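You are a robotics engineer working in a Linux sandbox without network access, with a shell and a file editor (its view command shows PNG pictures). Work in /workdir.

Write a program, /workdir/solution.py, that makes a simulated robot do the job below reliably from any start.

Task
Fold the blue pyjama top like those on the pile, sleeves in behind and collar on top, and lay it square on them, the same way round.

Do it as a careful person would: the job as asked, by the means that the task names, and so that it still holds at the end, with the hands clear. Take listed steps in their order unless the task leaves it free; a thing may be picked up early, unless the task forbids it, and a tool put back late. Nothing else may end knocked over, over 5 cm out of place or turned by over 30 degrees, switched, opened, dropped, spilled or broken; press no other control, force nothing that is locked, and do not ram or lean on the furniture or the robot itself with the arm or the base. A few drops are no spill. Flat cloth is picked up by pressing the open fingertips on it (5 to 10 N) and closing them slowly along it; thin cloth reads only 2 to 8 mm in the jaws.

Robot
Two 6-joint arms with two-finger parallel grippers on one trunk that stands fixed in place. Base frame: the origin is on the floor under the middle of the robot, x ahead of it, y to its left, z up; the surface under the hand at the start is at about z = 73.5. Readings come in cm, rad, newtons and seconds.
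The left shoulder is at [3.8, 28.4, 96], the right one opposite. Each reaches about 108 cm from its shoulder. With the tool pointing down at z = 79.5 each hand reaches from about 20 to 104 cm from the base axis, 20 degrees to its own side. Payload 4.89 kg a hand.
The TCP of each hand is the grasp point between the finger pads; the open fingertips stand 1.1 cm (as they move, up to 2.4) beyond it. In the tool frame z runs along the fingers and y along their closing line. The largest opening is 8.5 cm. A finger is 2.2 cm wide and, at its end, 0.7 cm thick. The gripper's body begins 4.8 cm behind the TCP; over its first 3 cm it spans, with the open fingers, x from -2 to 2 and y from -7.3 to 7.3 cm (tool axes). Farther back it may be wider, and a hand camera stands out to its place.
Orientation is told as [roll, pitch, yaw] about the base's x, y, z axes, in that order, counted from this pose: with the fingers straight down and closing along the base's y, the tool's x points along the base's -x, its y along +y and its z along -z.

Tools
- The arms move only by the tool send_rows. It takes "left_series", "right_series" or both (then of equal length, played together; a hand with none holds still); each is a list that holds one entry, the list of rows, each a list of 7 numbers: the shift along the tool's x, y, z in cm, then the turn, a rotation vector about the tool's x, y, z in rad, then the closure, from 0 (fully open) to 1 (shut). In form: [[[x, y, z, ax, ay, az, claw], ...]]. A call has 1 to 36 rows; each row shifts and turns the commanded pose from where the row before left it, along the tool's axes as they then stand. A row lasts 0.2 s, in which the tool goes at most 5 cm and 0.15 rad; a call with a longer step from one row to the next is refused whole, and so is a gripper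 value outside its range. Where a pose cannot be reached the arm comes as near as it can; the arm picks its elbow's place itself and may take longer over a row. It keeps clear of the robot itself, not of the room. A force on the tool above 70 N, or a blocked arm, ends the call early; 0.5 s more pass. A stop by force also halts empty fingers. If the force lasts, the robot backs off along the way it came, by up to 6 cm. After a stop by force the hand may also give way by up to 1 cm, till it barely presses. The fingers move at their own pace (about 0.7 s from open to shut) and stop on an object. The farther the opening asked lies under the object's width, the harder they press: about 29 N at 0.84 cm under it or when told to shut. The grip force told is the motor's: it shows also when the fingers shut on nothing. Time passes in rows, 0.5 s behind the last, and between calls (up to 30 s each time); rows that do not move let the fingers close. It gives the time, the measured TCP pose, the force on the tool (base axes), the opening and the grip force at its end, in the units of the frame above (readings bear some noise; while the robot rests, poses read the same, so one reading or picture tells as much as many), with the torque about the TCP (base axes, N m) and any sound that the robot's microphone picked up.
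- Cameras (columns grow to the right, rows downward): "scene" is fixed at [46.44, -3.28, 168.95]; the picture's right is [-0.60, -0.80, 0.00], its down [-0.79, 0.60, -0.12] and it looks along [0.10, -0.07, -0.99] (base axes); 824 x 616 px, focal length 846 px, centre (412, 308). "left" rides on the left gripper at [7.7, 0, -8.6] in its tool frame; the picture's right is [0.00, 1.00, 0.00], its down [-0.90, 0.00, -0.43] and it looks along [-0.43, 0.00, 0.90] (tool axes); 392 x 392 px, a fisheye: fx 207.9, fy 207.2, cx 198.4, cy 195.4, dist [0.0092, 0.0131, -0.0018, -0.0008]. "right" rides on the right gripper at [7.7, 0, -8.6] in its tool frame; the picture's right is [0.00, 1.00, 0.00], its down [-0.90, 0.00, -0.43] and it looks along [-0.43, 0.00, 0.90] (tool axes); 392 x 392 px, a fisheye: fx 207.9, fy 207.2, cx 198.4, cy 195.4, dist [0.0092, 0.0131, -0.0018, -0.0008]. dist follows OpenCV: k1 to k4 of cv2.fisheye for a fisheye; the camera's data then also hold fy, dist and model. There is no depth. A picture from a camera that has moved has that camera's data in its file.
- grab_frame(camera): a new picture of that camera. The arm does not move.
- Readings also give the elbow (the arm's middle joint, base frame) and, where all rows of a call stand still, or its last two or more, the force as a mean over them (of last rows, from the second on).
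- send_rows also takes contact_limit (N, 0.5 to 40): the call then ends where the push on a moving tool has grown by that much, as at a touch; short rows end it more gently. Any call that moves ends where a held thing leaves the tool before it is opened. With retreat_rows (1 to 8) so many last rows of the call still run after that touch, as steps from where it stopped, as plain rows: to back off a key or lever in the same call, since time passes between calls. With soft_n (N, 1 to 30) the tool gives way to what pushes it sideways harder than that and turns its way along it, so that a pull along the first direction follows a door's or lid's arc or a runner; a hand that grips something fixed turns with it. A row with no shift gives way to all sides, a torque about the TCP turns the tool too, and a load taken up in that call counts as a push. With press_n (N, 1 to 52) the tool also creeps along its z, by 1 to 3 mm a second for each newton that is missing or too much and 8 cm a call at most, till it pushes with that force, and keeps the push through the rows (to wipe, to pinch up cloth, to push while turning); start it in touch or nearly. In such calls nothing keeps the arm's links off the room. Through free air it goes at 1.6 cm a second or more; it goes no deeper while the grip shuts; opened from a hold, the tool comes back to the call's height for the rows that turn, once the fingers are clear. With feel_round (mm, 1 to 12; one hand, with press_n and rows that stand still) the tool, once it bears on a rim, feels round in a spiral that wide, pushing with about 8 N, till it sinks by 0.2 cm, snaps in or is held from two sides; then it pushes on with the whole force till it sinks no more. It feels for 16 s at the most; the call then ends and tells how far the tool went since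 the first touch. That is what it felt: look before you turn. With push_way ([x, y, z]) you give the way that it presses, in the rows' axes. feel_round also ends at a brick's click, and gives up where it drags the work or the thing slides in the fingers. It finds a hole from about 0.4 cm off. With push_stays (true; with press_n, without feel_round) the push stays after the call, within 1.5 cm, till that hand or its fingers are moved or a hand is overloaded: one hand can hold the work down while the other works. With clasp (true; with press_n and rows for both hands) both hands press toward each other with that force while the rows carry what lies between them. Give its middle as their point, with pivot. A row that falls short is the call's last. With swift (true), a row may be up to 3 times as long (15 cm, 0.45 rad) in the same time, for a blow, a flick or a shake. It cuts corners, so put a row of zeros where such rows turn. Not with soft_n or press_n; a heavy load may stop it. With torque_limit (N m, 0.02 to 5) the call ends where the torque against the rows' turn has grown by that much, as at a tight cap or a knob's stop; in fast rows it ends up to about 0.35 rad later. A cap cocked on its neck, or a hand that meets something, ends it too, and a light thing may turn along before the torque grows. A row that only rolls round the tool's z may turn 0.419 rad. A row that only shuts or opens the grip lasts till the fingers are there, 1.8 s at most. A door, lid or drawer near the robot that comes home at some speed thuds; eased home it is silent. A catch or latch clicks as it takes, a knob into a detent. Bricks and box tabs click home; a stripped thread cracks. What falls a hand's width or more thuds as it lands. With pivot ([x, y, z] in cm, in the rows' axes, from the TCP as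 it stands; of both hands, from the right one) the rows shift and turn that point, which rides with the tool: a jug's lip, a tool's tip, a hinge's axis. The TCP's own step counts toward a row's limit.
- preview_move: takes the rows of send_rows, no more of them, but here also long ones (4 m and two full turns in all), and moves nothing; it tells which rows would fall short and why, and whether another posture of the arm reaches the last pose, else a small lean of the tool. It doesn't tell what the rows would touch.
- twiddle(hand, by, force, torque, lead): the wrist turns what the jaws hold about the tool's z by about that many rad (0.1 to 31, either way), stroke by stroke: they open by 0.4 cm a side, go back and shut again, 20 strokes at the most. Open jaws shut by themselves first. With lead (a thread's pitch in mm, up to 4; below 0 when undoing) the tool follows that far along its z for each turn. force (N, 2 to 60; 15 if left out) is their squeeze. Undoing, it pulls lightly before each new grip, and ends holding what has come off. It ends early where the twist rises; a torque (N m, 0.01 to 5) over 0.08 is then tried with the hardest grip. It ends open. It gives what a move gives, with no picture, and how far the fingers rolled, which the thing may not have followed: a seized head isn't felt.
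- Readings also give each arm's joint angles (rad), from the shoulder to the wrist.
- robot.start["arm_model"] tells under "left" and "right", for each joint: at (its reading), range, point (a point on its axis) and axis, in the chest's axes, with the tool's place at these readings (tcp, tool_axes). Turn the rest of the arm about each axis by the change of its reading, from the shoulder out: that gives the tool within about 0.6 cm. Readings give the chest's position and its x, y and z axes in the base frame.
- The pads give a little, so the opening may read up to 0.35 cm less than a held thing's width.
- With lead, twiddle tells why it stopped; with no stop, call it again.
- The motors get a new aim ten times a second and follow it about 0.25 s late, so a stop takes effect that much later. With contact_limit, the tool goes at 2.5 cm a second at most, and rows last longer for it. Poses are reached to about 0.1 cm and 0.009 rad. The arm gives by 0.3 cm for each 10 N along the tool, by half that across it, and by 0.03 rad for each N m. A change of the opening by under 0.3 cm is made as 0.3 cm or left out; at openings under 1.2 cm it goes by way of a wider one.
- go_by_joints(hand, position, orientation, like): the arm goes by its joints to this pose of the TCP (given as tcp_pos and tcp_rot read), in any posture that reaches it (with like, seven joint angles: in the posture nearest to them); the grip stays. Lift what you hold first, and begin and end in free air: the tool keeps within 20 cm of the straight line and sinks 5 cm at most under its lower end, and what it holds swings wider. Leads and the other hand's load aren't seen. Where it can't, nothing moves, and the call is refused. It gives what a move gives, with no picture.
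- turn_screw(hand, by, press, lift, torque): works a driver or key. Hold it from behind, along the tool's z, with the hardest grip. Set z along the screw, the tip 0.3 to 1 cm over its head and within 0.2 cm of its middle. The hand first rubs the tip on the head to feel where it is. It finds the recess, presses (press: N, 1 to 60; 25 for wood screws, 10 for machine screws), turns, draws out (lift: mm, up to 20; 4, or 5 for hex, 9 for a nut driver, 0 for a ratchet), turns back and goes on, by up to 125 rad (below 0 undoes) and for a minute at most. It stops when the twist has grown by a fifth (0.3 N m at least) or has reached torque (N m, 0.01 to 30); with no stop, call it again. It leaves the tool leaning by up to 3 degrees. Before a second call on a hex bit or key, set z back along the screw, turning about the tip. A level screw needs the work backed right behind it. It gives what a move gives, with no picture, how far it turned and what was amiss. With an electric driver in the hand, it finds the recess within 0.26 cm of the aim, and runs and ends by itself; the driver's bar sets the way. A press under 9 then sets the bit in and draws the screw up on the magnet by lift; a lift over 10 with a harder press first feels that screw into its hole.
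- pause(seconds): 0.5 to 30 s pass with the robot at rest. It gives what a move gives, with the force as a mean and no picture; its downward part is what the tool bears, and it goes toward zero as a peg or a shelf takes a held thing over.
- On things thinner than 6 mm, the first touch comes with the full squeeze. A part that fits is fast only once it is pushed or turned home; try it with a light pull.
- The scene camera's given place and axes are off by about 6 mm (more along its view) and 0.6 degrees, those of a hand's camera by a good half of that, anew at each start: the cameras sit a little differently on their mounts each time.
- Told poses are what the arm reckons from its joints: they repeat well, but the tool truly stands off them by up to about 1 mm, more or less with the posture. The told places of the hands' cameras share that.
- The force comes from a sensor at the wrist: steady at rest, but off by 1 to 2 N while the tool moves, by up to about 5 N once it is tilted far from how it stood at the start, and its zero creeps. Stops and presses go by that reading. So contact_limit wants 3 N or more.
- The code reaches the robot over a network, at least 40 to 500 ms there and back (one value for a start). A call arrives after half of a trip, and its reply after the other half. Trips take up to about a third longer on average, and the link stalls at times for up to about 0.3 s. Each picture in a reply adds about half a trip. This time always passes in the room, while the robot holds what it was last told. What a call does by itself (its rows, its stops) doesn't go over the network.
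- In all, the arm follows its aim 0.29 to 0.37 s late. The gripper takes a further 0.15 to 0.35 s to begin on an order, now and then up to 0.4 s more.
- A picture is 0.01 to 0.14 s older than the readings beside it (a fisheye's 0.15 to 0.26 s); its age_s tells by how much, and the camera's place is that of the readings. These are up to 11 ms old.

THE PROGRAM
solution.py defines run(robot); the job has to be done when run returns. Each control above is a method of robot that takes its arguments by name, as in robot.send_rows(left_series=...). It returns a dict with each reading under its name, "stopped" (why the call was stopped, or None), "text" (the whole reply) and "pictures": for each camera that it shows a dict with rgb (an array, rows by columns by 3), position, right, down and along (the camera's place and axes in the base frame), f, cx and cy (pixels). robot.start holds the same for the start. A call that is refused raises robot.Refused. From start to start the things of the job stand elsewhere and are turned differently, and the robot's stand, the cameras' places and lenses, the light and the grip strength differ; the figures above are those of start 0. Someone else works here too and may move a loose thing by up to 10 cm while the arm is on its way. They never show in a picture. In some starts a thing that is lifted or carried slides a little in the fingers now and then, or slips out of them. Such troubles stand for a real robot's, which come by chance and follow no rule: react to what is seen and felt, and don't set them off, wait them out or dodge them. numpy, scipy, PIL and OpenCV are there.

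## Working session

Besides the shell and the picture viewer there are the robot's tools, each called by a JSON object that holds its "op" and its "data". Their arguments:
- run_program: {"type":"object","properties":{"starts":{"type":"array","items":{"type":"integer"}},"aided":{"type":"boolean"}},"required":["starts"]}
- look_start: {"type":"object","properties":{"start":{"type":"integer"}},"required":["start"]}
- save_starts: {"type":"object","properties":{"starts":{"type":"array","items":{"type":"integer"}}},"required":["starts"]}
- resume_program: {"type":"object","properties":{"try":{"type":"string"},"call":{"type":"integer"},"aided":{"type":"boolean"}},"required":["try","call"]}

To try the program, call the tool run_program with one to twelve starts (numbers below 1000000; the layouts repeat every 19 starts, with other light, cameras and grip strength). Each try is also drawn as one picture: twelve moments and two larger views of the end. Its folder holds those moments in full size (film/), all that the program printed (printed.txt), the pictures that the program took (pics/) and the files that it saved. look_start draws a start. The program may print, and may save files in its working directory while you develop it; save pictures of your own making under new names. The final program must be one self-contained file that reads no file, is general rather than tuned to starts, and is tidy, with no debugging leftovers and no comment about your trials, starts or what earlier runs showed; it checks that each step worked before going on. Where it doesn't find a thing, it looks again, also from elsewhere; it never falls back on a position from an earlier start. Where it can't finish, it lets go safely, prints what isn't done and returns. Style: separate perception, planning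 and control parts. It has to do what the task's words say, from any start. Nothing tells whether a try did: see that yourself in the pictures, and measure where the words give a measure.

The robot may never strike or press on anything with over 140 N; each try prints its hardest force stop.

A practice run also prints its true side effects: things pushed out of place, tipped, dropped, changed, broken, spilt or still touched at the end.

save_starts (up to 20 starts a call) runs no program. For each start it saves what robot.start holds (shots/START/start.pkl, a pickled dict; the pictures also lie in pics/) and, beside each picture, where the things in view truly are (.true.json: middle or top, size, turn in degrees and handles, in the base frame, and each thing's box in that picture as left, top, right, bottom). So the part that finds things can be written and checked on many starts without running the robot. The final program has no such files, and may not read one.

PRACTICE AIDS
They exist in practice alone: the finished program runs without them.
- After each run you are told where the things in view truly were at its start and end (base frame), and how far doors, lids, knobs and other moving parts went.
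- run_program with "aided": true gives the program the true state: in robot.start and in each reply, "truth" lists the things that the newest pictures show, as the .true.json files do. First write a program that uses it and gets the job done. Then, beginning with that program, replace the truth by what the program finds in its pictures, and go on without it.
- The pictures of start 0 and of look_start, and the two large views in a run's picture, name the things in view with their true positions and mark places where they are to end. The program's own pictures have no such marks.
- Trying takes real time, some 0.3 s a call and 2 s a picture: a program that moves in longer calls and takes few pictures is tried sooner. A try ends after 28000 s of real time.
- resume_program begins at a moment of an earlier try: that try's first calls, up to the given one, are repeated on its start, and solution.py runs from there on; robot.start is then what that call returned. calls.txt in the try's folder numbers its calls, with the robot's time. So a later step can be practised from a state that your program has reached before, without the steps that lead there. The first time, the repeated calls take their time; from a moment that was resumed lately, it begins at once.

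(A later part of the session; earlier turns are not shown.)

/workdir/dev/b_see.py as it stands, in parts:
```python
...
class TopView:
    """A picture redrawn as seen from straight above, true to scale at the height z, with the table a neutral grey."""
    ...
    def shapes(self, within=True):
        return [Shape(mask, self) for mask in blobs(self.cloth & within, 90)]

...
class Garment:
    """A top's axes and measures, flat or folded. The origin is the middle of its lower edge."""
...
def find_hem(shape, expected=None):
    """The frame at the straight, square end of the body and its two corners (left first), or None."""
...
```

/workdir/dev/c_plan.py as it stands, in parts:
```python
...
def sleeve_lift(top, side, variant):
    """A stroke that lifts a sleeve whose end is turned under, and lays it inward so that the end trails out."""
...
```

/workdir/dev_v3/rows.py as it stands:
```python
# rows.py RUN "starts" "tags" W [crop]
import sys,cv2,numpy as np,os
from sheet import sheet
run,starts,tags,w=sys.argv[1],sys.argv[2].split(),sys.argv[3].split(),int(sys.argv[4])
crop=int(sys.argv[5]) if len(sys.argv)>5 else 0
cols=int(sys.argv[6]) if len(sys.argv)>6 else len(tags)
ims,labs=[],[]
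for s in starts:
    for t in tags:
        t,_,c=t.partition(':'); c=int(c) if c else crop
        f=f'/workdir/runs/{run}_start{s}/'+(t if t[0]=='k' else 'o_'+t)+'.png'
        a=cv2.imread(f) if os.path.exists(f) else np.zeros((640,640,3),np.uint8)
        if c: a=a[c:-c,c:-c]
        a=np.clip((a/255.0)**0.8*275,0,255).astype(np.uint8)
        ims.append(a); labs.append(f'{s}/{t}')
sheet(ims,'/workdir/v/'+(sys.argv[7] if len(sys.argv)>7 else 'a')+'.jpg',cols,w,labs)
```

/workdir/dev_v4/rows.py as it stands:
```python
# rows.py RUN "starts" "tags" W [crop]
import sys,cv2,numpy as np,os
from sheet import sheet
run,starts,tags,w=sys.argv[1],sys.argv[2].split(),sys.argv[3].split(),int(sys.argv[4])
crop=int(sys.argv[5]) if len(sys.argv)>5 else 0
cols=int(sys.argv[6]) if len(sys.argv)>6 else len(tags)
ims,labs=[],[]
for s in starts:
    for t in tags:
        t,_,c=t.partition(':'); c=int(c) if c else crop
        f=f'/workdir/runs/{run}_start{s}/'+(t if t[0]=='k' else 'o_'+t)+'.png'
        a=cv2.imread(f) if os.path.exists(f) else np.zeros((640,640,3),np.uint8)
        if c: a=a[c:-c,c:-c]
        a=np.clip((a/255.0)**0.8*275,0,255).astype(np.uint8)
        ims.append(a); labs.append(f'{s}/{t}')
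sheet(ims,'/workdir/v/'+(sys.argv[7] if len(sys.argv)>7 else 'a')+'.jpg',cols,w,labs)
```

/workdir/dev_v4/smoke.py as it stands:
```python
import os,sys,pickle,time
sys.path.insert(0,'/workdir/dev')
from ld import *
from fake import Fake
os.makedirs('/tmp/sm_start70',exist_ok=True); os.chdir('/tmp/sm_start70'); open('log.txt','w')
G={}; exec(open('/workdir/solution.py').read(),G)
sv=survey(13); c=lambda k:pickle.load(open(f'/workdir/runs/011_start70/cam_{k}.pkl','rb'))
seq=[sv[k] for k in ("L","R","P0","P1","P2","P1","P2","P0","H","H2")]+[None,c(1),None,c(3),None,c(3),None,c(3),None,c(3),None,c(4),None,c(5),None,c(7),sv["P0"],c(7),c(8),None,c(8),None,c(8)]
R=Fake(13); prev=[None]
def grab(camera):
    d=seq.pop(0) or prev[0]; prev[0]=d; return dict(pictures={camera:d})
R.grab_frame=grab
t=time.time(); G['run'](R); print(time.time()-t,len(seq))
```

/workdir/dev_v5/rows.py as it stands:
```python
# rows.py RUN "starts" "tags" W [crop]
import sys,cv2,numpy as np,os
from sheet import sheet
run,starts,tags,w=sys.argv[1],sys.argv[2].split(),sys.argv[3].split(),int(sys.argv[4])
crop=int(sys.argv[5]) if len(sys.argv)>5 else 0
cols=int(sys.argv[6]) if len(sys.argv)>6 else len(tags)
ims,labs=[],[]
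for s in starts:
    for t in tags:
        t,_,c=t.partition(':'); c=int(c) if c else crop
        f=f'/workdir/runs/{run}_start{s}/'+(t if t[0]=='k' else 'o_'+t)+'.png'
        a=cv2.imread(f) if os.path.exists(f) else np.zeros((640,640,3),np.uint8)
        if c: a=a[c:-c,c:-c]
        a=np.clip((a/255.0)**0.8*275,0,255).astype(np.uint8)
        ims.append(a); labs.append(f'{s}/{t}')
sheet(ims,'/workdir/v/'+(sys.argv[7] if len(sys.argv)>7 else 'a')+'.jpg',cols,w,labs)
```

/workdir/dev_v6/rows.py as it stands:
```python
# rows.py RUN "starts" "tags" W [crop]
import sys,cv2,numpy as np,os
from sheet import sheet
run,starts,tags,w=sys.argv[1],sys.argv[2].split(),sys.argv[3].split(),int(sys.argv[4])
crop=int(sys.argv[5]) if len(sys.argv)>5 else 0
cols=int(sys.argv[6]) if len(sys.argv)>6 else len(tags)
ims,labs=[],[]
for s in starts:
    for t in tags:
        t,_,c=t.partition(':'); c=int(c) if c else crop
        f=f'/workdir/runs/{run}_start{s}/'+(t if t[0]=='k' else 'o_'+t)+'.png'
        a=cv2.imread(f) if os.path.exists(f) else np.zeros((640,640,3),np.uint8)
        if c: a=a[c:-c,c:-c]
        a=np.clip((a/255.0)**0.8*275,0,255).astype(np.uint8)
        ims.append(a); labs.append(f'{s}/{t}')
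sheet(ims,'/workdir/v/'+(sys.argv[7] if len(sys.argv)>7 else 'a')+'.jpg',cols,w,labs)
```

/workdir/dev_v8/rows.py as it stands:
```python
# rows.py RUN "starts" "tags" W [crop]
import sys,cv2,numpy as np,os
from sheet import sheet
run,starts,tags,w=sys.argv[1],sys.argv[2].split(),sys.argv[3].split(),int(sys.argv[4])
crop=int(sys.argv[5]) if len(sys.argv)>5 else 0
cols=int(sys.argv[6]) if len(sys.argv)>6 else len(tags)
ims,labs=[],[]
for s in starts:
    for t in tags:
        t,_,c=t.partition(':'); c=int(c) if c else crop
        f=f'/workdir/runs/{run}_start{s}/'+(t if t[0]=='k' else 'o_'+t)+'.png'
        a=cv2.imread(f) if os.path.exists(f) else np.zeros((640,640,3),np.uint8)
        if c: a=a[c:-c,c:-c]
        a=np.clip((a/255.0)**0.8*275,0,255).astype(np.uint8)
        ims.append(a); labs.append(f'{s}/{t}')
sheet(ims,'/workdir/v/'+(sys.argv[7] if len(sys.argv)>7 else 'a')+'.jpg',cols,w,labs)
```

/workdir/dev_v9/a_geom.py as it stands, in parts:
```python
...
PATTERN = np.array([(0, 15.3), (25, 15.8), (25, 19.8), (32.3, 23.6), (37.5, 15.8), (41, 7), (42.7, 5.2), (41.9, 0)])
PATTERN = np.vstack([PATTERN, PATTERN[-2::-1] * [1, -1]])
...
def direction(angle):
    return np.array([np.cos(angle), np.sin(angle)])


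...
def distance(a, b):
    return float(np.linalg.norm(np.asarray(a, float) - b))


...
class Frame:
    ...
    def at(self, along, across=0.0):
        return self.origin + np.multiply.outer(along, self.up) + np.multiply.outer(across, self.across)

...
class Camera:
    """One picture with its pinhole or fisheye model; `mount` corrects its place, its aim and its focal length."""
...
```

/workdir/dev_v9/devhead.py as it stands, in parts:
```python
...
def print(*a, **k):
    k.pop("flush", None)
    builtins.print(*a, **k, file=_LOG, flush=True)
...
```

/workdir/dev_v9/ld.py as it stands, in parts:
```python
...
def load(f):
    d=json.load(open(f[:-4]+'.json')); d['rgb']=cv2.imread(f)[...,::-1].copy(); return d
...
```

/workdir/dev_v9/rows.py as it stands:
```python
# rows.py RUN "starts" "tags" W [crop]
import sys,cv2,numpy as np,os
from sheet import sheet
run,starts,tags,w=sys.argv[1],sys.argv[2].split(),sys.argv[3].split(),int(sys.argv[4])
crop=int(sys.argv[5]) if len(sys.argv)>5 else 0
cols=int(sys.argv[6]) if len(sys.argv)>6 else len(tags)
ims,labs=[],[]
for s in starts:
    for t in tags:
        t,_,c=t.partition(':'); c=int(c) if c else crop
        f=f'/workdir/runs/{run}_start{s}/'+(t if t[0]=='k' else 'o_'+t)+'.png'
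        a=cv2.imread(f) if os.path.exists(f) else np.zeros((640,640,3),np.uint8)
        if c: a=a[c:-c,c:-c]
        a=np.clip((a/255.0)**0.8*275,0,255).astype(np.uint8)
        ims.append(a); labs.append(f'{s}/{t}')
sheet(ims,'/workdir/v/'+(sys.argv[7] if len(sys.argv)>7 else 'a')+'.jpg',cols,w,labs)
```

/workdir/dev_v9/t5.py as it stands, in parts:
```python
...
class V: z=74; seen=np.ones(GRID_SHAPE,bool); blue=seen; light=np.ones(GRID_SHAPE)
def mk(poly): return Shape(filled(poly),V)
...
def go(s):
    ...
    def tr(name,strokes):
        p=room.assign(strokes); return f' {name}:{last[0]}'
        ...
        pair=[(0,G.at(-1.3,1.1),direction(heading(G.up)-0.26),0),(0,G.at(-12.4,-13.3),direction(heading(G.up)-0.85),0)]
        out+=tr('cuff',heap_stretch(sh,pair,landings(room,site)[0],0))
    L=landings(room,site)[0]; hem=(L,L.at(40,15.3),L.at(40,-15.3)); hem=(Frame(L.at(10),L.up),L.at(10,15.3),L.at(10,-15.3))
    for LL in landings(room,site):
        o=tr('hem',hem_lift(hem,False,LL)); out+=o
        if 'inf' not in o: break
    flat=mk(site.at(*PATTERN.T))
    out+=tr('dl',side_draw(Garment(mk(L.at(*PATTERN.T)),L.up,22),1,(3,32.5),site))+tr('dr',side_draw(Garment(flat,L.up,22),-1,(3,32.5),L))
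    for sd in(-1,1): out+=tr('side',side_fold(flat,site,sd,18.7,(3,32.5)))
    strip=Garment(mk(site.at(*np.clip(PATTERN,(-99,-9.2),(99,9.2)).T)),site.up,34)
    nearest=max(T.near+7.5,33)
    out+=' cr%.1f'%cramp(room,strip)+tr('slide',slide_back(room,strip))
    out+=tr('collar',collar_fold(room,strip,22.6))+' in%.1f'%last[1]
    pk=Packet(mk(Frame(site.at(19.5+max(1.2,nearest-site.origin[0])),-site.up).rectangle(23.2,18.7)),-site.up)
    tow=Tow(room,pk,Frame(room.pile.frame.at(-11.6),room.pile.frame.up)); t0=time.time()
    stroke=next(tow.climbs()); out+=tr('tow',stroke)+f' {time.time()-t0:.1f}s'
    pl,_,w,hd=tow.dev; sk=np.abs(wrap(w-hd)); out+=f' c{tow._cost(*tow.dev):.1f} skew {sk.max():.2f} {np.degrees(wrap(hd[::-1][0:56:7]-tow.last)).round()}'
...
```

```bash
cd /workdir/dev; python3 - <<'EOF'
s=open('t5.py').read()
s=s.replace("    for sd in(-1,1): out+=tr('side'","    GL=Garment(mk(L.at(*np.clip(PATTERN,(-99,-19.5),(99,99)).T)),L.up,22)\n    for v in range(4): out+=tr('p%d'%v,[sleeve_lift(GL,-1,v)])\n    for sd in(-1,1): out+=tr('side'")
open('t5.py','w').write(s)
EOF
time python3 t5.py | cut -c1-230; python3 - <<'EOF'
import pickle,numpy as np
exec(open('/workdir/dev/a_geom.py').read()); exec(open('/workdir/dev/b_see.py').read())
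for v in (23,24,29):
    cam=Camera(pickle.load(open(f'/workdir/runs/025_start158/cam_{v}.pkl','rb')))
    sh=min(TopView(cam,73.8).shapes(),key=lambda s:distance(s.centre,(48,-25)))
    for e in (None,direction(1.55)):
        h=find_hem(sh,e); print(v,e,h and (h[0].up,h[1],h[2]))
EOF
```

```text
 0 n38 l33 site back 2 y -10 a 0.1 3.3s cuff:0.10 hem:1.02 dl:0.03 dr:0.11 p0:0.15 p1:0.15 p2:0.05 p3:0.02 side:0.13 side:0.13 cr0.0 slide:0.04 collar:0.19 in0.0 tow:1.48 2.0s c8.0 skew 0.94 [  0.   1.   2.   7.  20.  47.  83. 102
 1 n29 l22 site back 0 y -14 a 0.0 2.4s cuff:0.30 hem:0.94 dl:0.03 dr:0.19 p0:0.14 p1:0.14 p2:0.05 p3:0.02 side:0.13 side:0.13 cr0.0 slide:0.05 collar:0.55 in0.0 tow:0.50 2.0s c6.6 skew 0.98 [ 0.  0.  1.  5. 13. 34. 73. 90.]
 2 n29 l32 site back 5 y -20 a 0.1 3.5s cuff:0.21 hem:1.14 dl:0.03 dr:0.33 p0:0.15 p1:0.15 p2:0.05 p3:0.02 side:0.13 side:0.13 cr0.0 slide:0.04 collar:0.66 in0.0 tow:0.33 1.8s c9.2 skew 1.11 [ -0.   0.   1.   5.  13.  34.  75. 101
 3 n29 l22 site back 0 y -12 a 0.0 3.3s cuff:0.30 hem:0.93 dl:0.03 dr:0.19 p0:0.14 p1:0.14 p2:0.05 p3:0.02 side:0.13 side:0.13 cr0.0 slide:0.05 collar:0.47 in0.0 tow:0.49 1.7s c9.1 skew 1.06 [ 0.  1.  2.  8. 22. 52. 80. 97.]
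 4 n24 l18 site back 0 y -16 a 0.0 2.5s cuff:0.72 hem:1.60 dl:0.03 dr:0.74 p0:0.14 p1:0.14 p2:0.05 p3:0.02 side:0.26 side:0.19 cr0.5 slide:0.21 collar:0.82 in0.5 tow:0.52 1.8s c6.7 skew 1.09 [ 0.  0.  1.  2.  5. 14. 34. 52.]
 5 n34 l28 site back 2 y -18 a 0.1 2.9s cuff:0.10 hem:1.40 dl:0.03 dr:0.32 p0:0.15 p1:0.15 p2:0.05 p3:0.02 side:0.13 side:0.13 cr0.0 slide:0.04 collar:0.46 in0.0 tow:0.45 2.2s c5.6 skew 0.98 [-0.  0.  1.  4. 11. 29. 65. 90.]
 6 n19 l32 site back 4 y -16 a 0.0 3.5s cuff:1.14 hem:1.85 dl:0.04 dr:0.77 p0:0.14 p1:0.14 p2:0.05 p3:0.02 side:0.32 side:0.23 cr0.0 slide:0.21 collar:0.72 in0.0 tow:0.67 2.3s c5.2 skew 0.93 [ 0.  0.  1.  3.  8. 22. 52. 75.]
 7 n29 l13 site back -1 y -12 a 0.0 2.9s cuff:0.50 hem:0.99 dl:0.21 dr:0.19 p0:0.14 p1:0.14 p2:0.05 p3:0.02 side:0.13 side:0.29 cr0.0 slide:0.05 collar:0.95 in0.0 tow:0.47 2.1s c18.4 skew 1.32 [ 1.  3.  9. 29. 45. 54. 66. 76.]
 8 n34 l18 site back 0 y -24 a 0.0 2.3s cuff:0.23 hem:T16.98/0.0 dl:0.03 dr:0.68 p0:0.14 p1:0.14 p2:0.05 p3:0.02 side:0.16 side:0.15 cr1.5 slide:0.05 collar:0.78 in1.0 tow:1.03 1.3s c9.3 skew 0.94 [  0.   1.   3.   9.  25.  59.  9
 9 n24 l28 site back 5 y -24 a 0.1 2.0s cuff:0.25 hem:1.00 dl:0.03 dr:0.44 p0:0.15 p1:0.15 p2:0.05 p3:0.02 side:0.18 side:0.26 cr0.0 slide:0.06 collar:0.92 in0.0 tow:0.62 2.3s c14.1 skew 0.92 [  0.   3.   9.  27.  49.  71. 101. 12
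10 n19 l33 site back 3 y -14 a 0.0 2.2s cuff:1.03 hem:1.55 dl:0.04 dr:0.60 p0:0.14 p1:0.14 p2:0.05 p3:0.02 side:0.25 side:0.21 cr0.0 slide:0.15 collar:0.65 in0.0 tow:1.35 2.0s c9.7 skew 0.87 [  0.   1.   2.   8.  22.  52.  90. 112
11 n34 l27 site back 2 y -18 a 0.1 1.7s cuff:0.10 hem:1.40 dl:0.03 dr:0.31 p0:0.15 p1:0.15 p2:0.05 p3:0.02 side:0.13 side:0.13 cr0.0 slide:0.04 collar:0.45 in0.0 tow:0.78 3.6s c6.5 skew 0.93 [ 0.  1.  2.  6. 17. 42. 74. 93.]
12 n39 l33 site back 0 y -8 a 0.0 1.7s cuff:0.10 hem:1.34 dl:0.03 dr:0.09 p0:0.14 p1:0.14 p2:0.05 p3:0.02 side:0.13 side:0.13 cr0.0 slide:0.05 collar:0.19 in0.0 tow:0.51 2.5s c6.4 skew 1.02 [ 0.  0.  1.  4. 11. 28. 63. 89.]
13 n29 l33 site back 4 y -20 a 0.1 2.3s cuff:0.22 hem:0.98 dl:0.03 dr:0.33 p0:0.15 p1:0.15 p2:0.05 p3:0.02 side:0.13 side:0.13 cr0.0 slide:0.04 collar:0.66 in0.0 tow:0.55 3.2s c5.3 skew 0.91 [ 0.  0.  1.  4. 11. 27. 63. 86.]
14 n19 l32 site back 4 y -18 a 0.1 2.3s cuff:0.64 hem:1.18 dl:0.04 dr:0.51 p0:0.15 p1:0.15 p2:0.05 p3:0.02 side:0.24 side:0.25 cr0.0 slide:0.21 collar:0.86 in0.0 tow:0.38 1.8s c12.8 skew 1.39 [  0.   0.   1.   3.   8.  32.  75. 10
15 n39 l13 site back -1 y -14 a 0.0 2.0s cuff:0.20 hem:1.37 dl:0.09 dr:0.10 p0:0.14 p1:0.14 p2:0.05 p3:0.02 side:0.13 side:0.20 cr0.0 slide:0.05 collar:0.66 in0.0 tow:0.98 3.0s c16.2 skew 1.27 [  0.   1.   4.  12.  32.  69.  93. 1
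16 n29 l22 site back 0 y -12 a 0.0 1.0s cuff:0.30 hem:0.93 dl:0.03 dr:0.19 p0:0.14 p1:0.14 p2:0.05 p3:0.02 side:0.13 side:0.13 cr0.0 slide:0.05 collar:0.47 in0.0 tow:0.50 1.0s c10.8 skew 1.24 [  0.   1.   2.   7.  18.  45.  91. 10
17 n39 l32 site back 0 y -6 a 0.0 1.3s cuff:0.10 hem:1.10 dl:0.03 dr:0.03 p0:0.15 p1:0.15 p2:0.05 p3:0.02 side:0.13 side:0.13 cr0.0 slide:0.05 collar:0.19 in0.0 tow:0.96 0.5s c5.9 skew 1.00 [-0.  0.  1.  4. 12. 32. 71. 93.]
18 n39 l3 site back -1 y -22 a 0.0 1.3s cuff:T1.61/0.9 hem:Tinf hem:2.86 dl:0.18 dr:0.45 p0:0.14 p1:0.14 p2:0.05 p3:0.02 side:0.13 side:0.30 cr0.5 slide:0.05 collar:T1.74/0.4 in0.5 tow:1.66 0.6s c7.7 skew 0.94 [ 0.  1.  5. 15. 28.
23 None (array([0.03785164, 0.99928337]), array([ 36.6, -43. ]), array([ 63., -44.]))
23 [0.02079483 0.99978376] (array([0.03785164, 0.99928337]), array([ 36.6, -43. ]), array([ 63., -44.]))
24 None (array([0.13065332, 0.99142812]), array([ 23.6, -45.2]), array([ 49.4, -48.6]))
24 [0.02079483 0.99978376] (array([0.13065332, 0.99142812]), array([ 23.6, -45.2]), array([ 49.4, -48.6]))
29 None (array([-0.03647207,  0.99933467]), array([ 37.2, -44.2]), array([ 64.6, -43.2]))
29 [0.02079483 0.99978376] (array([-0.03647207,  0.99933467]), array([ 37.2, -44.2]), array([ 64.6, -43.2]))
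real	1m27.903s
user	2m43.783s
sys	0m2.445s
```

```bash
cd /workdir/dev; cat smoke.py; python3 smoke.py 025 153 2>&1 | tail -15
```

```text
import os,sys,pickle,time,glob
sys.path.insert(0,'/workdir/dev')
from ld import *
from fake import Fake
RUN,S=sys.argv[1],int(sys.argv[2])
os.makedirs('/tmp/sm_start70',exist_ok=True); os.chdir('/tmp/sm_start70'); open('log.txt','w')
G={}; exec(open('/workdir/solution.py').read(),G)
seq=[load(f) for f in sorted(glob.glob(f'/workdir/runs/{RUN}_start{S}/pics/*.png')) if not f.split('/')[-1].startswith('000')]
if 'SPLIT' in G and RUN<'021': G['SPLIT']=lambda job,paths:paths
R=Fake(S%19); prev=[None]
def grab(camera):
    if seq: prev[0]=seq.pop(0)
    return dict(pictures={camera:prev[0]})
R.grab_frame=grab
if len(sys.argv)>3: exec(sys.argv[3],G)
t=time.time(); G['run'](R); print(time.time()-t,len(seq))
20.53131675720215 0
```

```bash
cd /workdir/dev; grep -vE "^  mv|PLAN" /tmp/sm_start70/log.txt | cut -c1-140 | head -40
```

```text
MOUNT 4 [ 0.22  0.02 -0.02 -0.   -0.14 -0.12  1.07] 77.13
PILE [ 45.85 -68.93] -8.6 22.7 x 18.7 top 77.9 []
SITE [ 30.6 -24. ] 0.0 table [28.6 98.2 22.6] [(array([ 69.53, -13.71]), array([97.77, 21.67]))]
VIEW 1 area 269 [ 52.25 -21.92] []
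VIEW 2 area 859 [ 55.11 -33.26] []
FLAT [ 40.81 -32.87] 0.01 L 27.7 w 30.2 flat 0.500 marks 2 [26.9  19.51] [ 24.25 -23.08]
VIEW 3 area 1324 [ 50.97 -35.18] []
FLAT [ 30.28 -35.47] 0.01 L 42.3 w 30.8 flat 0.934 marks 0 [30.88 20.43] [ 34.99 -17.8 ]
PEEL 2
VIEW 4 area 1361 [ 51.94 -25.36] []
VIEW 5 area 1355 [ 52.43 -35.55] []
FLAT [ 31.47 -35.46] -0.01 L 42.4 w 31.0 flat 0.954 marks 0 [31.46 21.26] [ 32.19 -19.33]
PEEL 2
VIEW 6 area 1377 [ 52.4  -24.79] []
VIEW 7 area 1384 [ 52.77 -34.96] []
FLAT [ 31.51 -35.11] -0.01 L 42.5 w 31.0 flat 0.963 marks 0 [31.44 23.45] [ 35.5 -18.7]
PEEL 2
VIEW 8 area 1393 [ 52.26 -24.61] []
VIEW 9 area 1094 [ 52.1  -20.91] []
VIEW 10 area 778 [ 51.64 -25.94] []
Starting over: the loose top is not to be seen.
Starting over: the loose top is not to be seen.
Not done: the loose top is not to be seen.
```

{"op": "run_program", "data": {"starts": [162,163,164,165,166,167,168,169,170,171,172,173], "aided": true}}

```text
start 162: the program ran to its end; ended at 261 s after 115 calls; force stops 0; side effects: none; picture: runs/026_start162/film.png
truly, at the start (base frame, cm): blue pyjama top middle [39.3, -14.1, 77.0], its own corners (two of the hem, then the upper outer ends) [[38.5, -18.7, 73.8], [40.4, -15.0, 73.6], [47.6, -11.9, 73.6], [28.9, -13.0, 73.6]], the middle of its top edge [39.5, -8.6, 74.2], 20% lying open; folded pyjama top middle [41.4, -53.8, 76.6], turned -117.0 degrees; laundry tub middle [73.7, 14.0, 75.7], turned -86.0 degrees; folded pyjama top middle [41.2, -53.0, 74.5], turned -119.0 degrees; cover of the grey paperback book middle [73.0, 47.0, 106.9], turned to -0.0 degrees (shut 0.0, open 180.0); front half of the grey paperback book middle [73.0, 47.0, 106.4], turned to -0.0 degrees (shut 0.0,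 open 180.0); grey paperback book middle [73.0, 47.0, 105.5], turned -84.0 degrees
truly, at the end (base frame, cm): blue pyjama top middle [39.5, -53.2, 79.0], its own corners (two of the hem, then the upper outer ends) [[48.2, -53.0, 78.7], [43.2, -57.8, 78.5], [40.3, -54.3, 78.3], [43.6, -57.4, 80.0]], the middle of its top edge [50.4, -58.4, 77.8], 29% lying open; cover of the grey paperback book middle [73.0, 47.0, 106.9], turned to -0.0 degrees (shut 0.0, open 180.0); front half of the grey paperback book middle [73.0, 47.0, 106.4], turned to -0.0 degrees (shut 0.0, open 180.0); grey paperback book middle [73.0, 47.0, 105.5], turned -84.0 degrees; folded pyjama top middle [41.4, -53.8, 76.6], turned -117.0 degrees; folded pyjama top middle [41.2, -53.0, 74.5], turned -119.0 degrees
truly, parts that move: cover of the grey paperback book turns from 0 (shut) to 180 (open) degrees: -0 at the start, -0 to -0 on the way, -0 at the end; front half of the grey paperback book turns from 0 (shut) to 180 (open) degrees: -0 at the start, -0 to -0 on the way, -0 at the end

start 163: the program ran to its end; ended at 312 s after 122 calls; force stops 0; side effects: none; picture: runs/026_start163/film.png
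truly, at the start (base frame, cm): blue pyjama top middle [53.5, -12.6, 77.0], its own corners (two of the hem, then the upper outer ends) [[55.3, -16.9, 73.8], [54.8, -12.7, 73.6], [59.3, -6.2, 73.6], [44.1, -17.2, 73.6]], the middle of its top edge [50.8, -7.8, 74.1], 21% lying open; folded pyjama top middle [63.2, -69.3, 76.6], turned -89.0 degrees; folded pyjama top middle [63.1, -68.9, 74.5], turned -91.0 degrees; front half of the grey paperback book middle [88.0, 42.0, 106.4], turned to -0.0 degrees (shut 0.0, open 180.0); cover of the grey paperback book middle [88.0, 42.0, 106.9], turned to -0.0 degrees (shut 0.0, open 180.0); grey paperback book middle [88.0, 42.0, 105.5], turned -84.0 degrees
truly, at the end (base frame, cm): blue pyjama top middle [61.9, -69.4, 78.9], its own corners (two of the hem, then the upper outer ends) [[69.2, -65.4, 78.5], [68.8, -72.7, 78.9], [62.6, -70.7, 78.2], [67.1, -71.6, 79.9]], the middle of its top edge [73.7, -69.6, 77.8], 30% lying open
truly, parts that move: front half of the grey paperback book turns from 0 (shut) to 180 (open) degrees: -0 at the start, -0 to -0 on the way, -0 at the end; cover of the grey paperback book turns from 0 (shut) to 180 (open) degrees: -0 at the start, -0 to -0 on the way, -0 at the end

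start 164: the program ran to its end; ended at 319 s after 147 calls; force stops 0; side effects: none; picture: runs/026_start164/film.png
truly, at the start (base frame, cm): blue pyjama top middle [62.2, -2.1, 77.0], its own corners (two of the hem, then the upper outer ends) [[64.1, -6.3, 73.8], [63.5, -2.2, 73.6], [67.6, 4.5, 73.6], [53.0, -7.2, 73.6]], the middle of its top edge [59.1, 2.5, 74.2], 20% lying open; folded pyjama top middle [56.6, -54.4, 76.6], turned -74.0 degrees; folded pyjama top middle [56.4, -53.6, 74.5], turned -77.0 degrees
truly, at the end (base frame, cm): blue pyjama top middle [55.9, -55.8, 78.9], its own corners (two of the hem, then the upper outer ends) [[62.0, -50.8, 78.7], [62.8, -57.4, 78.7], [58.4, -54.9, 78.7], [60.7, -58.8, 79.0]], the middle of its top edge [67.4, -52.2, 77.8], 30% lying open; folded pyjama top middle [56.6, -54.4, 76.6], turned -74.0 degrees

start 165: the program ran to its end; ended at 287 s after 116 calls; force stops 0; side effects: none; picture: runs/026_start165/film.png
truly, at the start (base frame, cm): blue pyjama top middle [51.6, -5.0, 77.0], its own corners (two of the hem, then the upper outer ends) [[53.4, -9.2, 73.8], [52.8, -5.1, 73.6], [57.2, 1.5, 73.6], [42.2, -9.7, 73.6]], the middle of its top edge [48.7, -0.3, 74.2], 20% lying open; cover of the grey paperback book middle [83.0, 47.0, 106.9], turned to -0.0 degrees (shut 0.0, open 180.0); front half of the grey paperback book middle [83.0, 47.0, 106.4], turned to -0.0 degrees (shut 0.0, open 180.0); grey paperback book middle [83.0, 47.0, 105.5], turned -84.0 degrees; folded pyjama top middle [50.5, -65.3, 76.6], turned -94.0 degrees; laundry tub middle [83.7, 14.0, 75.7], turned -86.0 degrees; folded pyjama top middle [50.3, -65.3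, 74.5], turned -96.0 degrees
truly, at the end (base frame, cm): blue pyjama top middle [49.4, -65.8, 78.8], its own corners (two of the hem, then the upper outer ends) [[57.3, -61.4, 78.6], [56.1, -68.3, 78.5], [54.7, -65.2, 78.4], [53.9, -68.1, 79.5]], the middle of its top edge [61.0, -66.9, 77.8], 30% lying open
truly, parts that move: cover of the grey paperback book turns from 0 (shut) to 180 (open) degrees: -0 at the start, -0 to -0 on the way, -0 at the end; front half of the grey paperback book turns from 0 (shut) to 180 (open) degrees: -0 at the start, -0 to -0 on the way, -0 at the end

start 166: the program ran to its end; ended at 280 s after 117 calls; force stops 0; side effects: none; picture: runs/026_start166/film.png
truly, at the start (base frame, cm): blue pyjama top middle [39.5, -2.9, 77.0], its own corners (two of the hem, then the upper outer ends) [[41.8, -6.9, 73.8], [40.8, -2.8, 73.6], [44.2, 4.3, 73.6], [30.9, -8.8, 73.6]], the middle of its top edge [36.0, 1.4, 74.2], 20% lying open; laundry tub middle [73.7, 14.0, 75.7], turned -86.0 degrees; folded pyjama top middle [41.6, -55.1, 76.6], turned -69.0 degrees; folded pyjama top middle [41.3, -54.7, 74.5], turned -72.0 degrees; cover of the grey paperback book middle [73.0, 47.0, 106.9], turned to -0.0 degrees (shut 0.0, open 180.0); front half of the grey paperback book middle [73.0, 47.0, 106.4], turned to -0.0 degrees (shut 0.0, open 180.0); grey paperback book middle [73.0, 47.0, 105.5], turned -84.0 degrees
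truly, at the end (base frame, cm): blue pyjama top middle [41.5, -56.2, 78.9], its own corners (two of the hem, then the upper outer ends) [[48.0, -48.7, 78.4], [49.3, -57.0, 78.6], [44.9, -51.3, 78.5], [46.7, -58.4, 79.5]], the middle of its top edge [52.9, -53.4, 77.8], 30% lying open; cover of the grey paperback book middle [73.0, 47.0, 106.9], turned to -0.0 degrees (shut 0.0, open 180.0); front half of the grey paperback book middle [73.0, 47.0, 106.4], turned to -0.0 degrees (shut 0.0, open 180.0); grey paperback book middle [73.0, 47.0, 105.5], turned -84.0 degrees; folded pyjama top middle [41.6, -55.1, 76.6], turned -69.0 degrees; folded pyjama top middle [41.3, -54.7, 74.5], turned -72.0 degrees
truly, parts that move: cover of the grey paperback book turns from 0 (shut) to 180 (open) degrees: -0 at the start, -0 to -0 on the way, -0 at the end; front half of the grey paperback book turns from 0 (shut) to 180 (open) degrees: -0 at the start, -0 to -0 on the way, -0 at the end

start 167: the program ran to its end; ended at 285 s after 115 calls; force stops 0; side effects: none; picture: runs/026_start167/film.png
truly, at the start (base frame, cm): blue pyjama top middle [64.6, -24.6, 77.0], its own corners (two of the hem, then the upper outer ends) [[66.6, -28.7, 73.8], [65.9, -24.6, 73.6], [70.0, -17.9, 73.6], [55.5, -29.7, 73.6]], the middle of its top edge [61.6, -20.0, 74.1], 20% lying open; folded pyjama top middle [65.5, -72.1, 76.6], turned -105.0 degrees; folded pyjama top middle [65.3, -71.9, 74.5], turned -107.0 degrees; grey paperback book middle [93.0, 27.0, 105.5], turned -84.0 degrees
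truly, at the end (base frame, cm): blue pyjama top middle [64.5, -72.5, 78.8], its own corners (two of the hem, then the upper outer ends) [[72.6, -70.8, 78.6], [69.7, -76.3, 78.5], [70.5, -71.9, 78.1], [68.1, -76.6, 79.1]], the middle of its top edge [76.7, -74.6, 77.7], 31% lying open
truly, parts that move: front half of the grey paperback book turns from 0 (shut) to 180 (open) degrees: -0 at the start, -0 to -0 on the way, -0 at the end; cover of the grey paperback book turns from 0 (shut) to 180 (open) degrees: -0 at the start, -0 to -0 on the way, -0 at the end

start 168: the program ran to its end; ended at 400 s after 178 calls; force stops 0; side effects: none; picture: runs/026_start168/film.png
truly, at the start (base frame, cm): blue pyjama top middle [54.1, -12.5, 77.0], its own corners (two of the hem, then the upper outer ends) [[53.1, -17.0, 73.8], [55.1, -13.3, 73.6], [62.4, -10.5, 73.6], [43.8, -10.9, 73.6]], the middle of its top edge [54.5, -6.9, 74.1], 21% lying open; folded pyjama top middle [53.2, -64.1, 76.6], turned -104.0 degrees; folded pyjama top middle [53.0, -63.9, 74.5], turned -106.0 degrees; cover of the grey paperback book middle [83.0, 37.0, 106.9], turned to -0.0 degrees (shut 0.0, open 180.0); front half of the grey paperback book middle [83.0, 37.0, 106.4], turned to -0.0 degrees (shut 0.0, open 180.0); grey paperback book middle [83.0, 37.0, 105.5], turned -84.0 degrees; laundry tub middle [83.7, 4.0, 75.7], turned -86.0 degrees
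truly, at the end (base frame, cm): blue pyjama top middle [52.2, -63.9, 79.0], its own corners (two of the hem, then the upper outer ends) [[60.8, -61.1, 78.5], [57.8, -69.1, 79.1], [56.4, -59.8, 78.5], [54.3, -65.0, 79.8]], the middle of its top edge [63.3, -67.7, 77.8], 29% lying open
truly, parts that move: cover of the grey paperback book turns from 0 (shut) to 180 (open) degrees: -0 at the start, -0 to -0 on the way, -0 at the end; front half of the grey paperback book turns from 0 (shut) to 180 (open) degrees: -0 at the start, -0 to -0 on the way, -0 at the end

start 169: the program ran to its end; ended at 459 s after 203 calls; force stops 0; side effects: none; picture: runs/026_start169/film.png
truly, at the start (base frame, cm): blue pyjama top middle [65.8, -14.7, 77.0], its own corners (two of the hem, then the upper outer ends) [[67.3, -19.1, 73.8], [67.1, -14.9, 73.6], [72.0, -8.7, 73.6], [56.1, -18.6, 73.6]], the middle of its top edge [63.4, -9.7, 74.1], 20% lying open; folded pyjama top middle [55.1, -51.1, 76.6], turned -92.0 degrees; folded pyjama top middle [54.9, -51.0, 74.5], turned -95.0 degrees; laundry tub middle [93.7, 14.0, 75.7], turned -86.0 degrees
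truly, at the end (base frame, cm): blue pyjama top middle [53.9, -51.5, 78.9], its own corners (two of the hem, then the upper outer ends) [[61.1, -49.0, 78.3], [60.8, -53.9, 78.3], [57.5, -47.2, 79.4], [57.0, -52.6, 79.5]], the middle of its top edge [65.8, -53.7, 77.8], 30% lying open; folded pyjama top middle [55.1, -51.1, 76.6], turned -92.0 degrees; folded pyjama top middle [54.9, -51.0, 74.5], turned -95.0 degrees

start 170: the program ran to its end; ended at 311 s after 131 calls; force stops 0; side effects: none; picture: runs/026_start170/film.png
truly, at the start (base frame, cm): blue pyjama top middle [60.8, -42.9, 77.0], its own corners (two of the hem, then the upper outer ends) [[60.8, -47.6, 73.8], [62.0, -43.6, 73.6], [68.5, -39.2, 73.6], [50.4, -43.7, 73.6]], the middle of its top edge [60.0, -37.5, 74.1], 21% lying open
truly, at the end (base frame, cm): blue pyjama top middle [68.2, -95.0, 78.9], its own corners (two of the hem, then the upper outer ends) [[75.2, -89.7, 78.4], [74.6, -98.7, 79.2], [72.1, -96.1, 78.1], [71.9, -95.3, 80.1]], the middle of its top edge [79.0, -92.8, 77.8], 30% lying open
truly, parts that move: cover of the grey paperback book turns from 0 (shut) to 180 (open) degrees: -0 at the start, -0 to -0 on the way, -0 at the end; front half of the grey paperback book turns from 0 (shut) to 180 (open) degrees: -0 at the start, -0 to -0 on the way, -0 at the end

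start 171: the program ran to its end; ended at 292 s after 133 calls; force stops 0; side effects: none; picture: runs/026_start171/film.png
truly, at the start (base frame, cm): blue pyjama top middle [66.6, -9.2, 77.0], its own corners (two of the hem, then the upper outer ends) [[67.8, -13.6, 73.8], [67.9, -9.5, 73.6], [73.1, -3.5, 73.6], [56.7, -12.6, 73.6]], the middle of its top edge [64.4, -4.1, 74.1], 21% lying open; folded pyjama top middle [72.1, -53.5, 76.6], turned -80.0 degrees; folded pyjama top middle [72.0, -52.6, 74.5], turned -82.0 degrees
truly, at the end (base frame, cm): blue pyjama top middle [71.0, -53.8, 79.1], its own corners (two of the hem, then the upper outer ends) [[78.3, -47.7, 78.3], [78.3, -57.9, 78.3], [72.2, -55.7, 78.3], [74.5, -54.7, 79.3]], the middle of its top edge [82.3, -51.6, 77.8], 30% lying open

start 172: the program ran to its end; ended at 278 s after 117 calls; force stops 0; side effects: none; picture: runs/026_start172/film.png
truly, at the start (base frame, cm): blue pyjama top middle [52.8, -21.9, 77.0], its own corners (two of the hem, then the upper outer ends) [[54.0, -26.4, 73.8], [54.1, -22.2, 73.6], [59.3, -16.3, 73.6], [42.9, -25.3, 73.6]], the middle of its top edge [50.6, -16.8, 74.2], 21% lying open; folded pyjama top middle [45.9, -68.9, 76.6], turned -99.0 degrees; folded pyjama top middle [45.7, -69.1, 74.5], turned -101.0 degrees; laundry tub middle [83.7, 4.0, 75.7], turned -86.0 degrees
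truly, at the end (base frame, cm): blue pyjama top middle [44.4, -68.9, 78.9], its own corners (two of the hem, then the upper outer ends) [[52.4, -65.6, 78.4], [50.9, -72.5, 79.0], [44.6, -69.9, 78.2], [49.0, -71.9, 79.6]], the middle of its top edge [56.0, -71.4, 77.8], 30% lying open

start 173: the program ran to its end; ended at 287 s after 127 calls; force stops 0; side effects: none; picture: runs/026_start173/film.png
truly, at the start (base frame, cm): blue pyjama top middle [49.9, -2.9, 77.0], its own corners (two of the hem, then the upper outer ends) [[51.0, -7.4, 73.8], [51.2, -3.2, 73.6], [56.5, 2.6, 73.6], [40.0, -6.2, 73.6]], the middle of its top edge [47.8, 2.2, 74.1], 21% lying open; folded pyjama top middle [49.4, -60.1, 76.6], turned -67.0 degrees; folded pyjama top middle [49.1, -59.9, 74.5], turned -69.0 degrees; laundry tub middle [83.7, 14.0, 75.7], turned -86.0 degrees
truly, at the end (base frame, cm): blue pyjama top middle [48.7, -61.2, 79.0], its own corners (two of the hem, then the upper outer ends) [[53.5, -54.9, 78.7], [55.5, -60.2, 78.5], [51.8, -63.1, 78.6], [54.2, -60.8, 80.3]], the middle of its top edge [59.9, -57.6, 77.9], 30% lying open; folded pyjama top middle [49.4, -60.1, 76.6], turned -67.0 degrees
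```

```bash
cd /workdir/dev; for s in $(seq 162 173); do echo "== $s"; cat ../runs/026_start$s/printed.txt | head -3; grep -E "FLAT|PEEL|PULL|Trying|Start|Not|NUDGE|PACKET" ../runs/026_start$s/log.txt | sed -E 's/FLAT \[([^]]*)\] [^ ]+ L ([^ ]+) w [^ ]+ flat ([^ ]+) marks [0-9]+/F \1 L\2 f\3/' | cut -c1-110; done
```

```text
== 162
F  32.8  -22.24 L27.4 f0.498 [25.61 20.3 ] [ 23.72 -23.47]
F  22.01 -23.86 L42.2 f0.937 [29.5 20.2] [ 34.68 -19.18]
PEEL 2
F  22.39 -16.31 L42.2 f0.949 [30.82 20.65] [ 33.19 -23.08]
PACKET [ 51.51 -18.84] 3.08 L 23.6 w 18.4 marks [10.45 -0.52] []
== 163
F  45.   -28.72 L28.3 f0.527 [26.   20.45] [ 27.09 -23.94]
F  35.37 -31.64 L42.8 f0.935 [31.08 19.86] [ 35.   -18.99]
PEEL 3
F  35.29 -21.02 L43.2 f0.941 [31.31 21.05] [ 32.3  -24.95]
PACKET [ 60.21 -23.01] 3.08 L 23.7 w 18.9 marks [10.95  0.22] []
== 164
F  51.19 -20.51 L28.0 f0.526 [25.38 19.97] [ 24.28 -25.22]
F  40.76 -21.48 L41.3 f0.922 [28.36 19.19] [ 33.52 -19.59]
PEEL 0
F  39.06 -10.81 L42.0 f0.932 [30.44 19.23] [ 31.96 -22.95]
F  41.02 -21.15 L41.8 f0.937 [29.46 19.93] [ 30.33 -23.26]
F  39.6  -10.61 L42.4 f0.935 [29.16 19.77] [ 31.2  -24.24]
PACKET [ 64.6  -10.67] 3.12 L 24.3 w 18.7 marks [11.19  0.86] []
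== 165
F  44.51 -26.99 L28.4 f0.524 [25.67 21.23] [ 24.84 -22.03]
F  34.08 -31.25 L42.3 f0.945 [32.03 22.7 ] [ 35.12 -18.38]
PEEL 1
F  32.98 -21.18 L42.3 f0.965 [33.39 23.35] [ 30.86 -23.81]
PACKET [ 53.65 -20.26] -3.09 L 23.2 w 18.8 marks [10.92 -0.18] []
== 166
F  34.23 -22.48 L28.5 f0.524 [24.8  21.34] [ 24.58 -21.45]
F  24.37 -26.82 L42.0 f0.942 [32.06 22.81] [ 35.06 -17.79]
PEEL 2
F  23.07 -18.51 L42.3 f0.962 [32.28 23.73] [ 31.47 -24.31]
PACKET [ 52.01 -18.05] -3.10 L 23.7 w 19.0 marks [10.8   0.25] []
== 167
F  51.59 -22.91 L27.2 f0.516 [22.96 20.27] [ 26.08 -24.22]
F  39.07 -25.44 L43.4 f0.956 [32.71 22.63] [ 31.57 -22.96]
F  38.36 -14.53 L43.3 f0.952 [33.33 22.59] [ 32.79 -25.22]
PACKET [ 64.35 -15.01] 3.11 L 23.7 w 18.8 marks [11.2   0.35] []
== 168
F  39.73 -22.3  L27.4 f0.507 [25.58 19.36] [ 24.9  -24.28]
F  30.   -25.43 L41.7 f0.915 [30.5  19.89] [ 32.16 -18.56]
PEEL 0
F  28.78 -15.18 L42.5 f0.948 [31.66 20.85] [ 32.18 -19.95]
PULL
F  29.32 -15.61 L42.6 f0.950 [31.86 20.9 ] [ 33.52 -20.13]
F  30.36 -25.57 L42.5 f0.960 [31.51 23.62] [ 33.72 -20.16]
PEEL 1
F  28.59 -14.1  L42.3 f0.960 [31.68 23.98] [ 28.5  -21.78]
PACKET [ 54.   -16.05] 3.12 L 23.2 w 17.9 marks [10.37 -0.55] []
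== 169
F  51.22 -16.17 L27.2 f0.506 [25.15 20.32] [ 22.76 -23.64]
F  40.52 -18.43 L42.6 f0.926 [32.56 19.76] [ 35.77 -17.8 ]
PEEL 1
F  37.98 -10.82 L43.2 f0.951 [31.78 22.65] [ 34.43 -19.48]
PULL
F  38.47 -10.56 L43.1 f0.950 [32.38 22.67] [ 33.61 -19.37]
F  40.4  -18.51 L42.8 f0.951 [31.31 23.15] [ 36.11 -18.27]
PEEL 2
F  39.2  -10.87 L43.2 f0.950 [32.38 23.43] [ 31.45 -20.16]
PULL
F  40.58 -13.14 L42.8 f0.953 [31.63 23.79] [ 30.39 -21.02]
F  40.4  -18.59 L42.7 f0.958 [31.89 23.76] [ 28.97 -21.99]
F  39.79 -10.92 L42.9 f0.954 [32.39 23.94] [ 29.29 -21.99]
PACKET [ 64.46 -10.38] -3.11 L 23.7 w 18.4 marks [10.93  0.04] []
== 170
F  47.67 -30.85 L29.4 f0.542 [26.13 18.85] [ 26.84 -22.8 ]
F  38.67 -30.78 L42.7 f0.921 [31.   22.24] [ 34.77 -16.31]
PEEL 2
F  37.95 -22.4  L41.7 f0.946 [30.4  22.68] [ 29.76 -22.6 ]
PACKET [ 63.2  -23.14] -3.13 L 23.2 w 19.1 marks [11.35 -0.08] []
NUDGE [(0.8, array([1.6 , 7.55]), array([-1.06, -0.69])), (4.0, array([ 1.6 , -7.55]), array([-0.08, -0.06])),
== 171
F  49.82 -16.3  L28.5 f0.515 [27.56 19.44] [ 25.07 -24.1 ]
F  39.8  -19.66 L43.1 f0.918 [30.66 19.98] [ 35.4  -18.34]
PEEL 3
F 40.  -9.7 L43.1 f0.950 [30.48 21.36] [ 30.18 -24.05]
PACKET [ 64.85 -10.3 ] 3.11 L 23.8 w 19.2 marks [10.86  0.09] []
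== 172
F  37.79 -37.17 L30.7 f0.584 [28.3  23.98] [ 28.94 -23.86]
F  30.87 -35.99 L43.4 f0.935 [30.28 20.89] [ 35.01 -19.59]
PEEL 0
F  30.79 -24.23 L43.1 f0.955 [30.48 21.8 ] [ 32.49 -23.76]
PACKET [ 55.09 -26.2 ] 3.12 L 23.4 w 18.6 marks [10.69  0.18] []
== 173
F  45.78 -29.17 L27.6 f0.526 [25.4  20.76] [ 25.08 -24.8 ]
F  35.05 -31.78 L41.7 f0.921 [31.11 19.27] [ 33.95 -19.23]
PEEL 1
F  34.29 -20.34 L41.9 f0.917 [33.29 19.22] [ 31.29 -18.32]
PULL
F  34.62 -20.8  L41.8 f0.944 [33.06 19.6 ] [ 31.43 -22.77]
PACKET [ 53.53 -20.91] -3.09 L 23.7 w 18.4 marks [11.15  0.23] []
```

```bash
cd /workdir/dev; python3 rows.py 026 "164 168 172 165 169 173" "3 4 5" 310 40 6 a; python3 rows.py 026 "162 166 170 163 171" "3 4 5" 310 40 6 b
```

```text
(no output)
```

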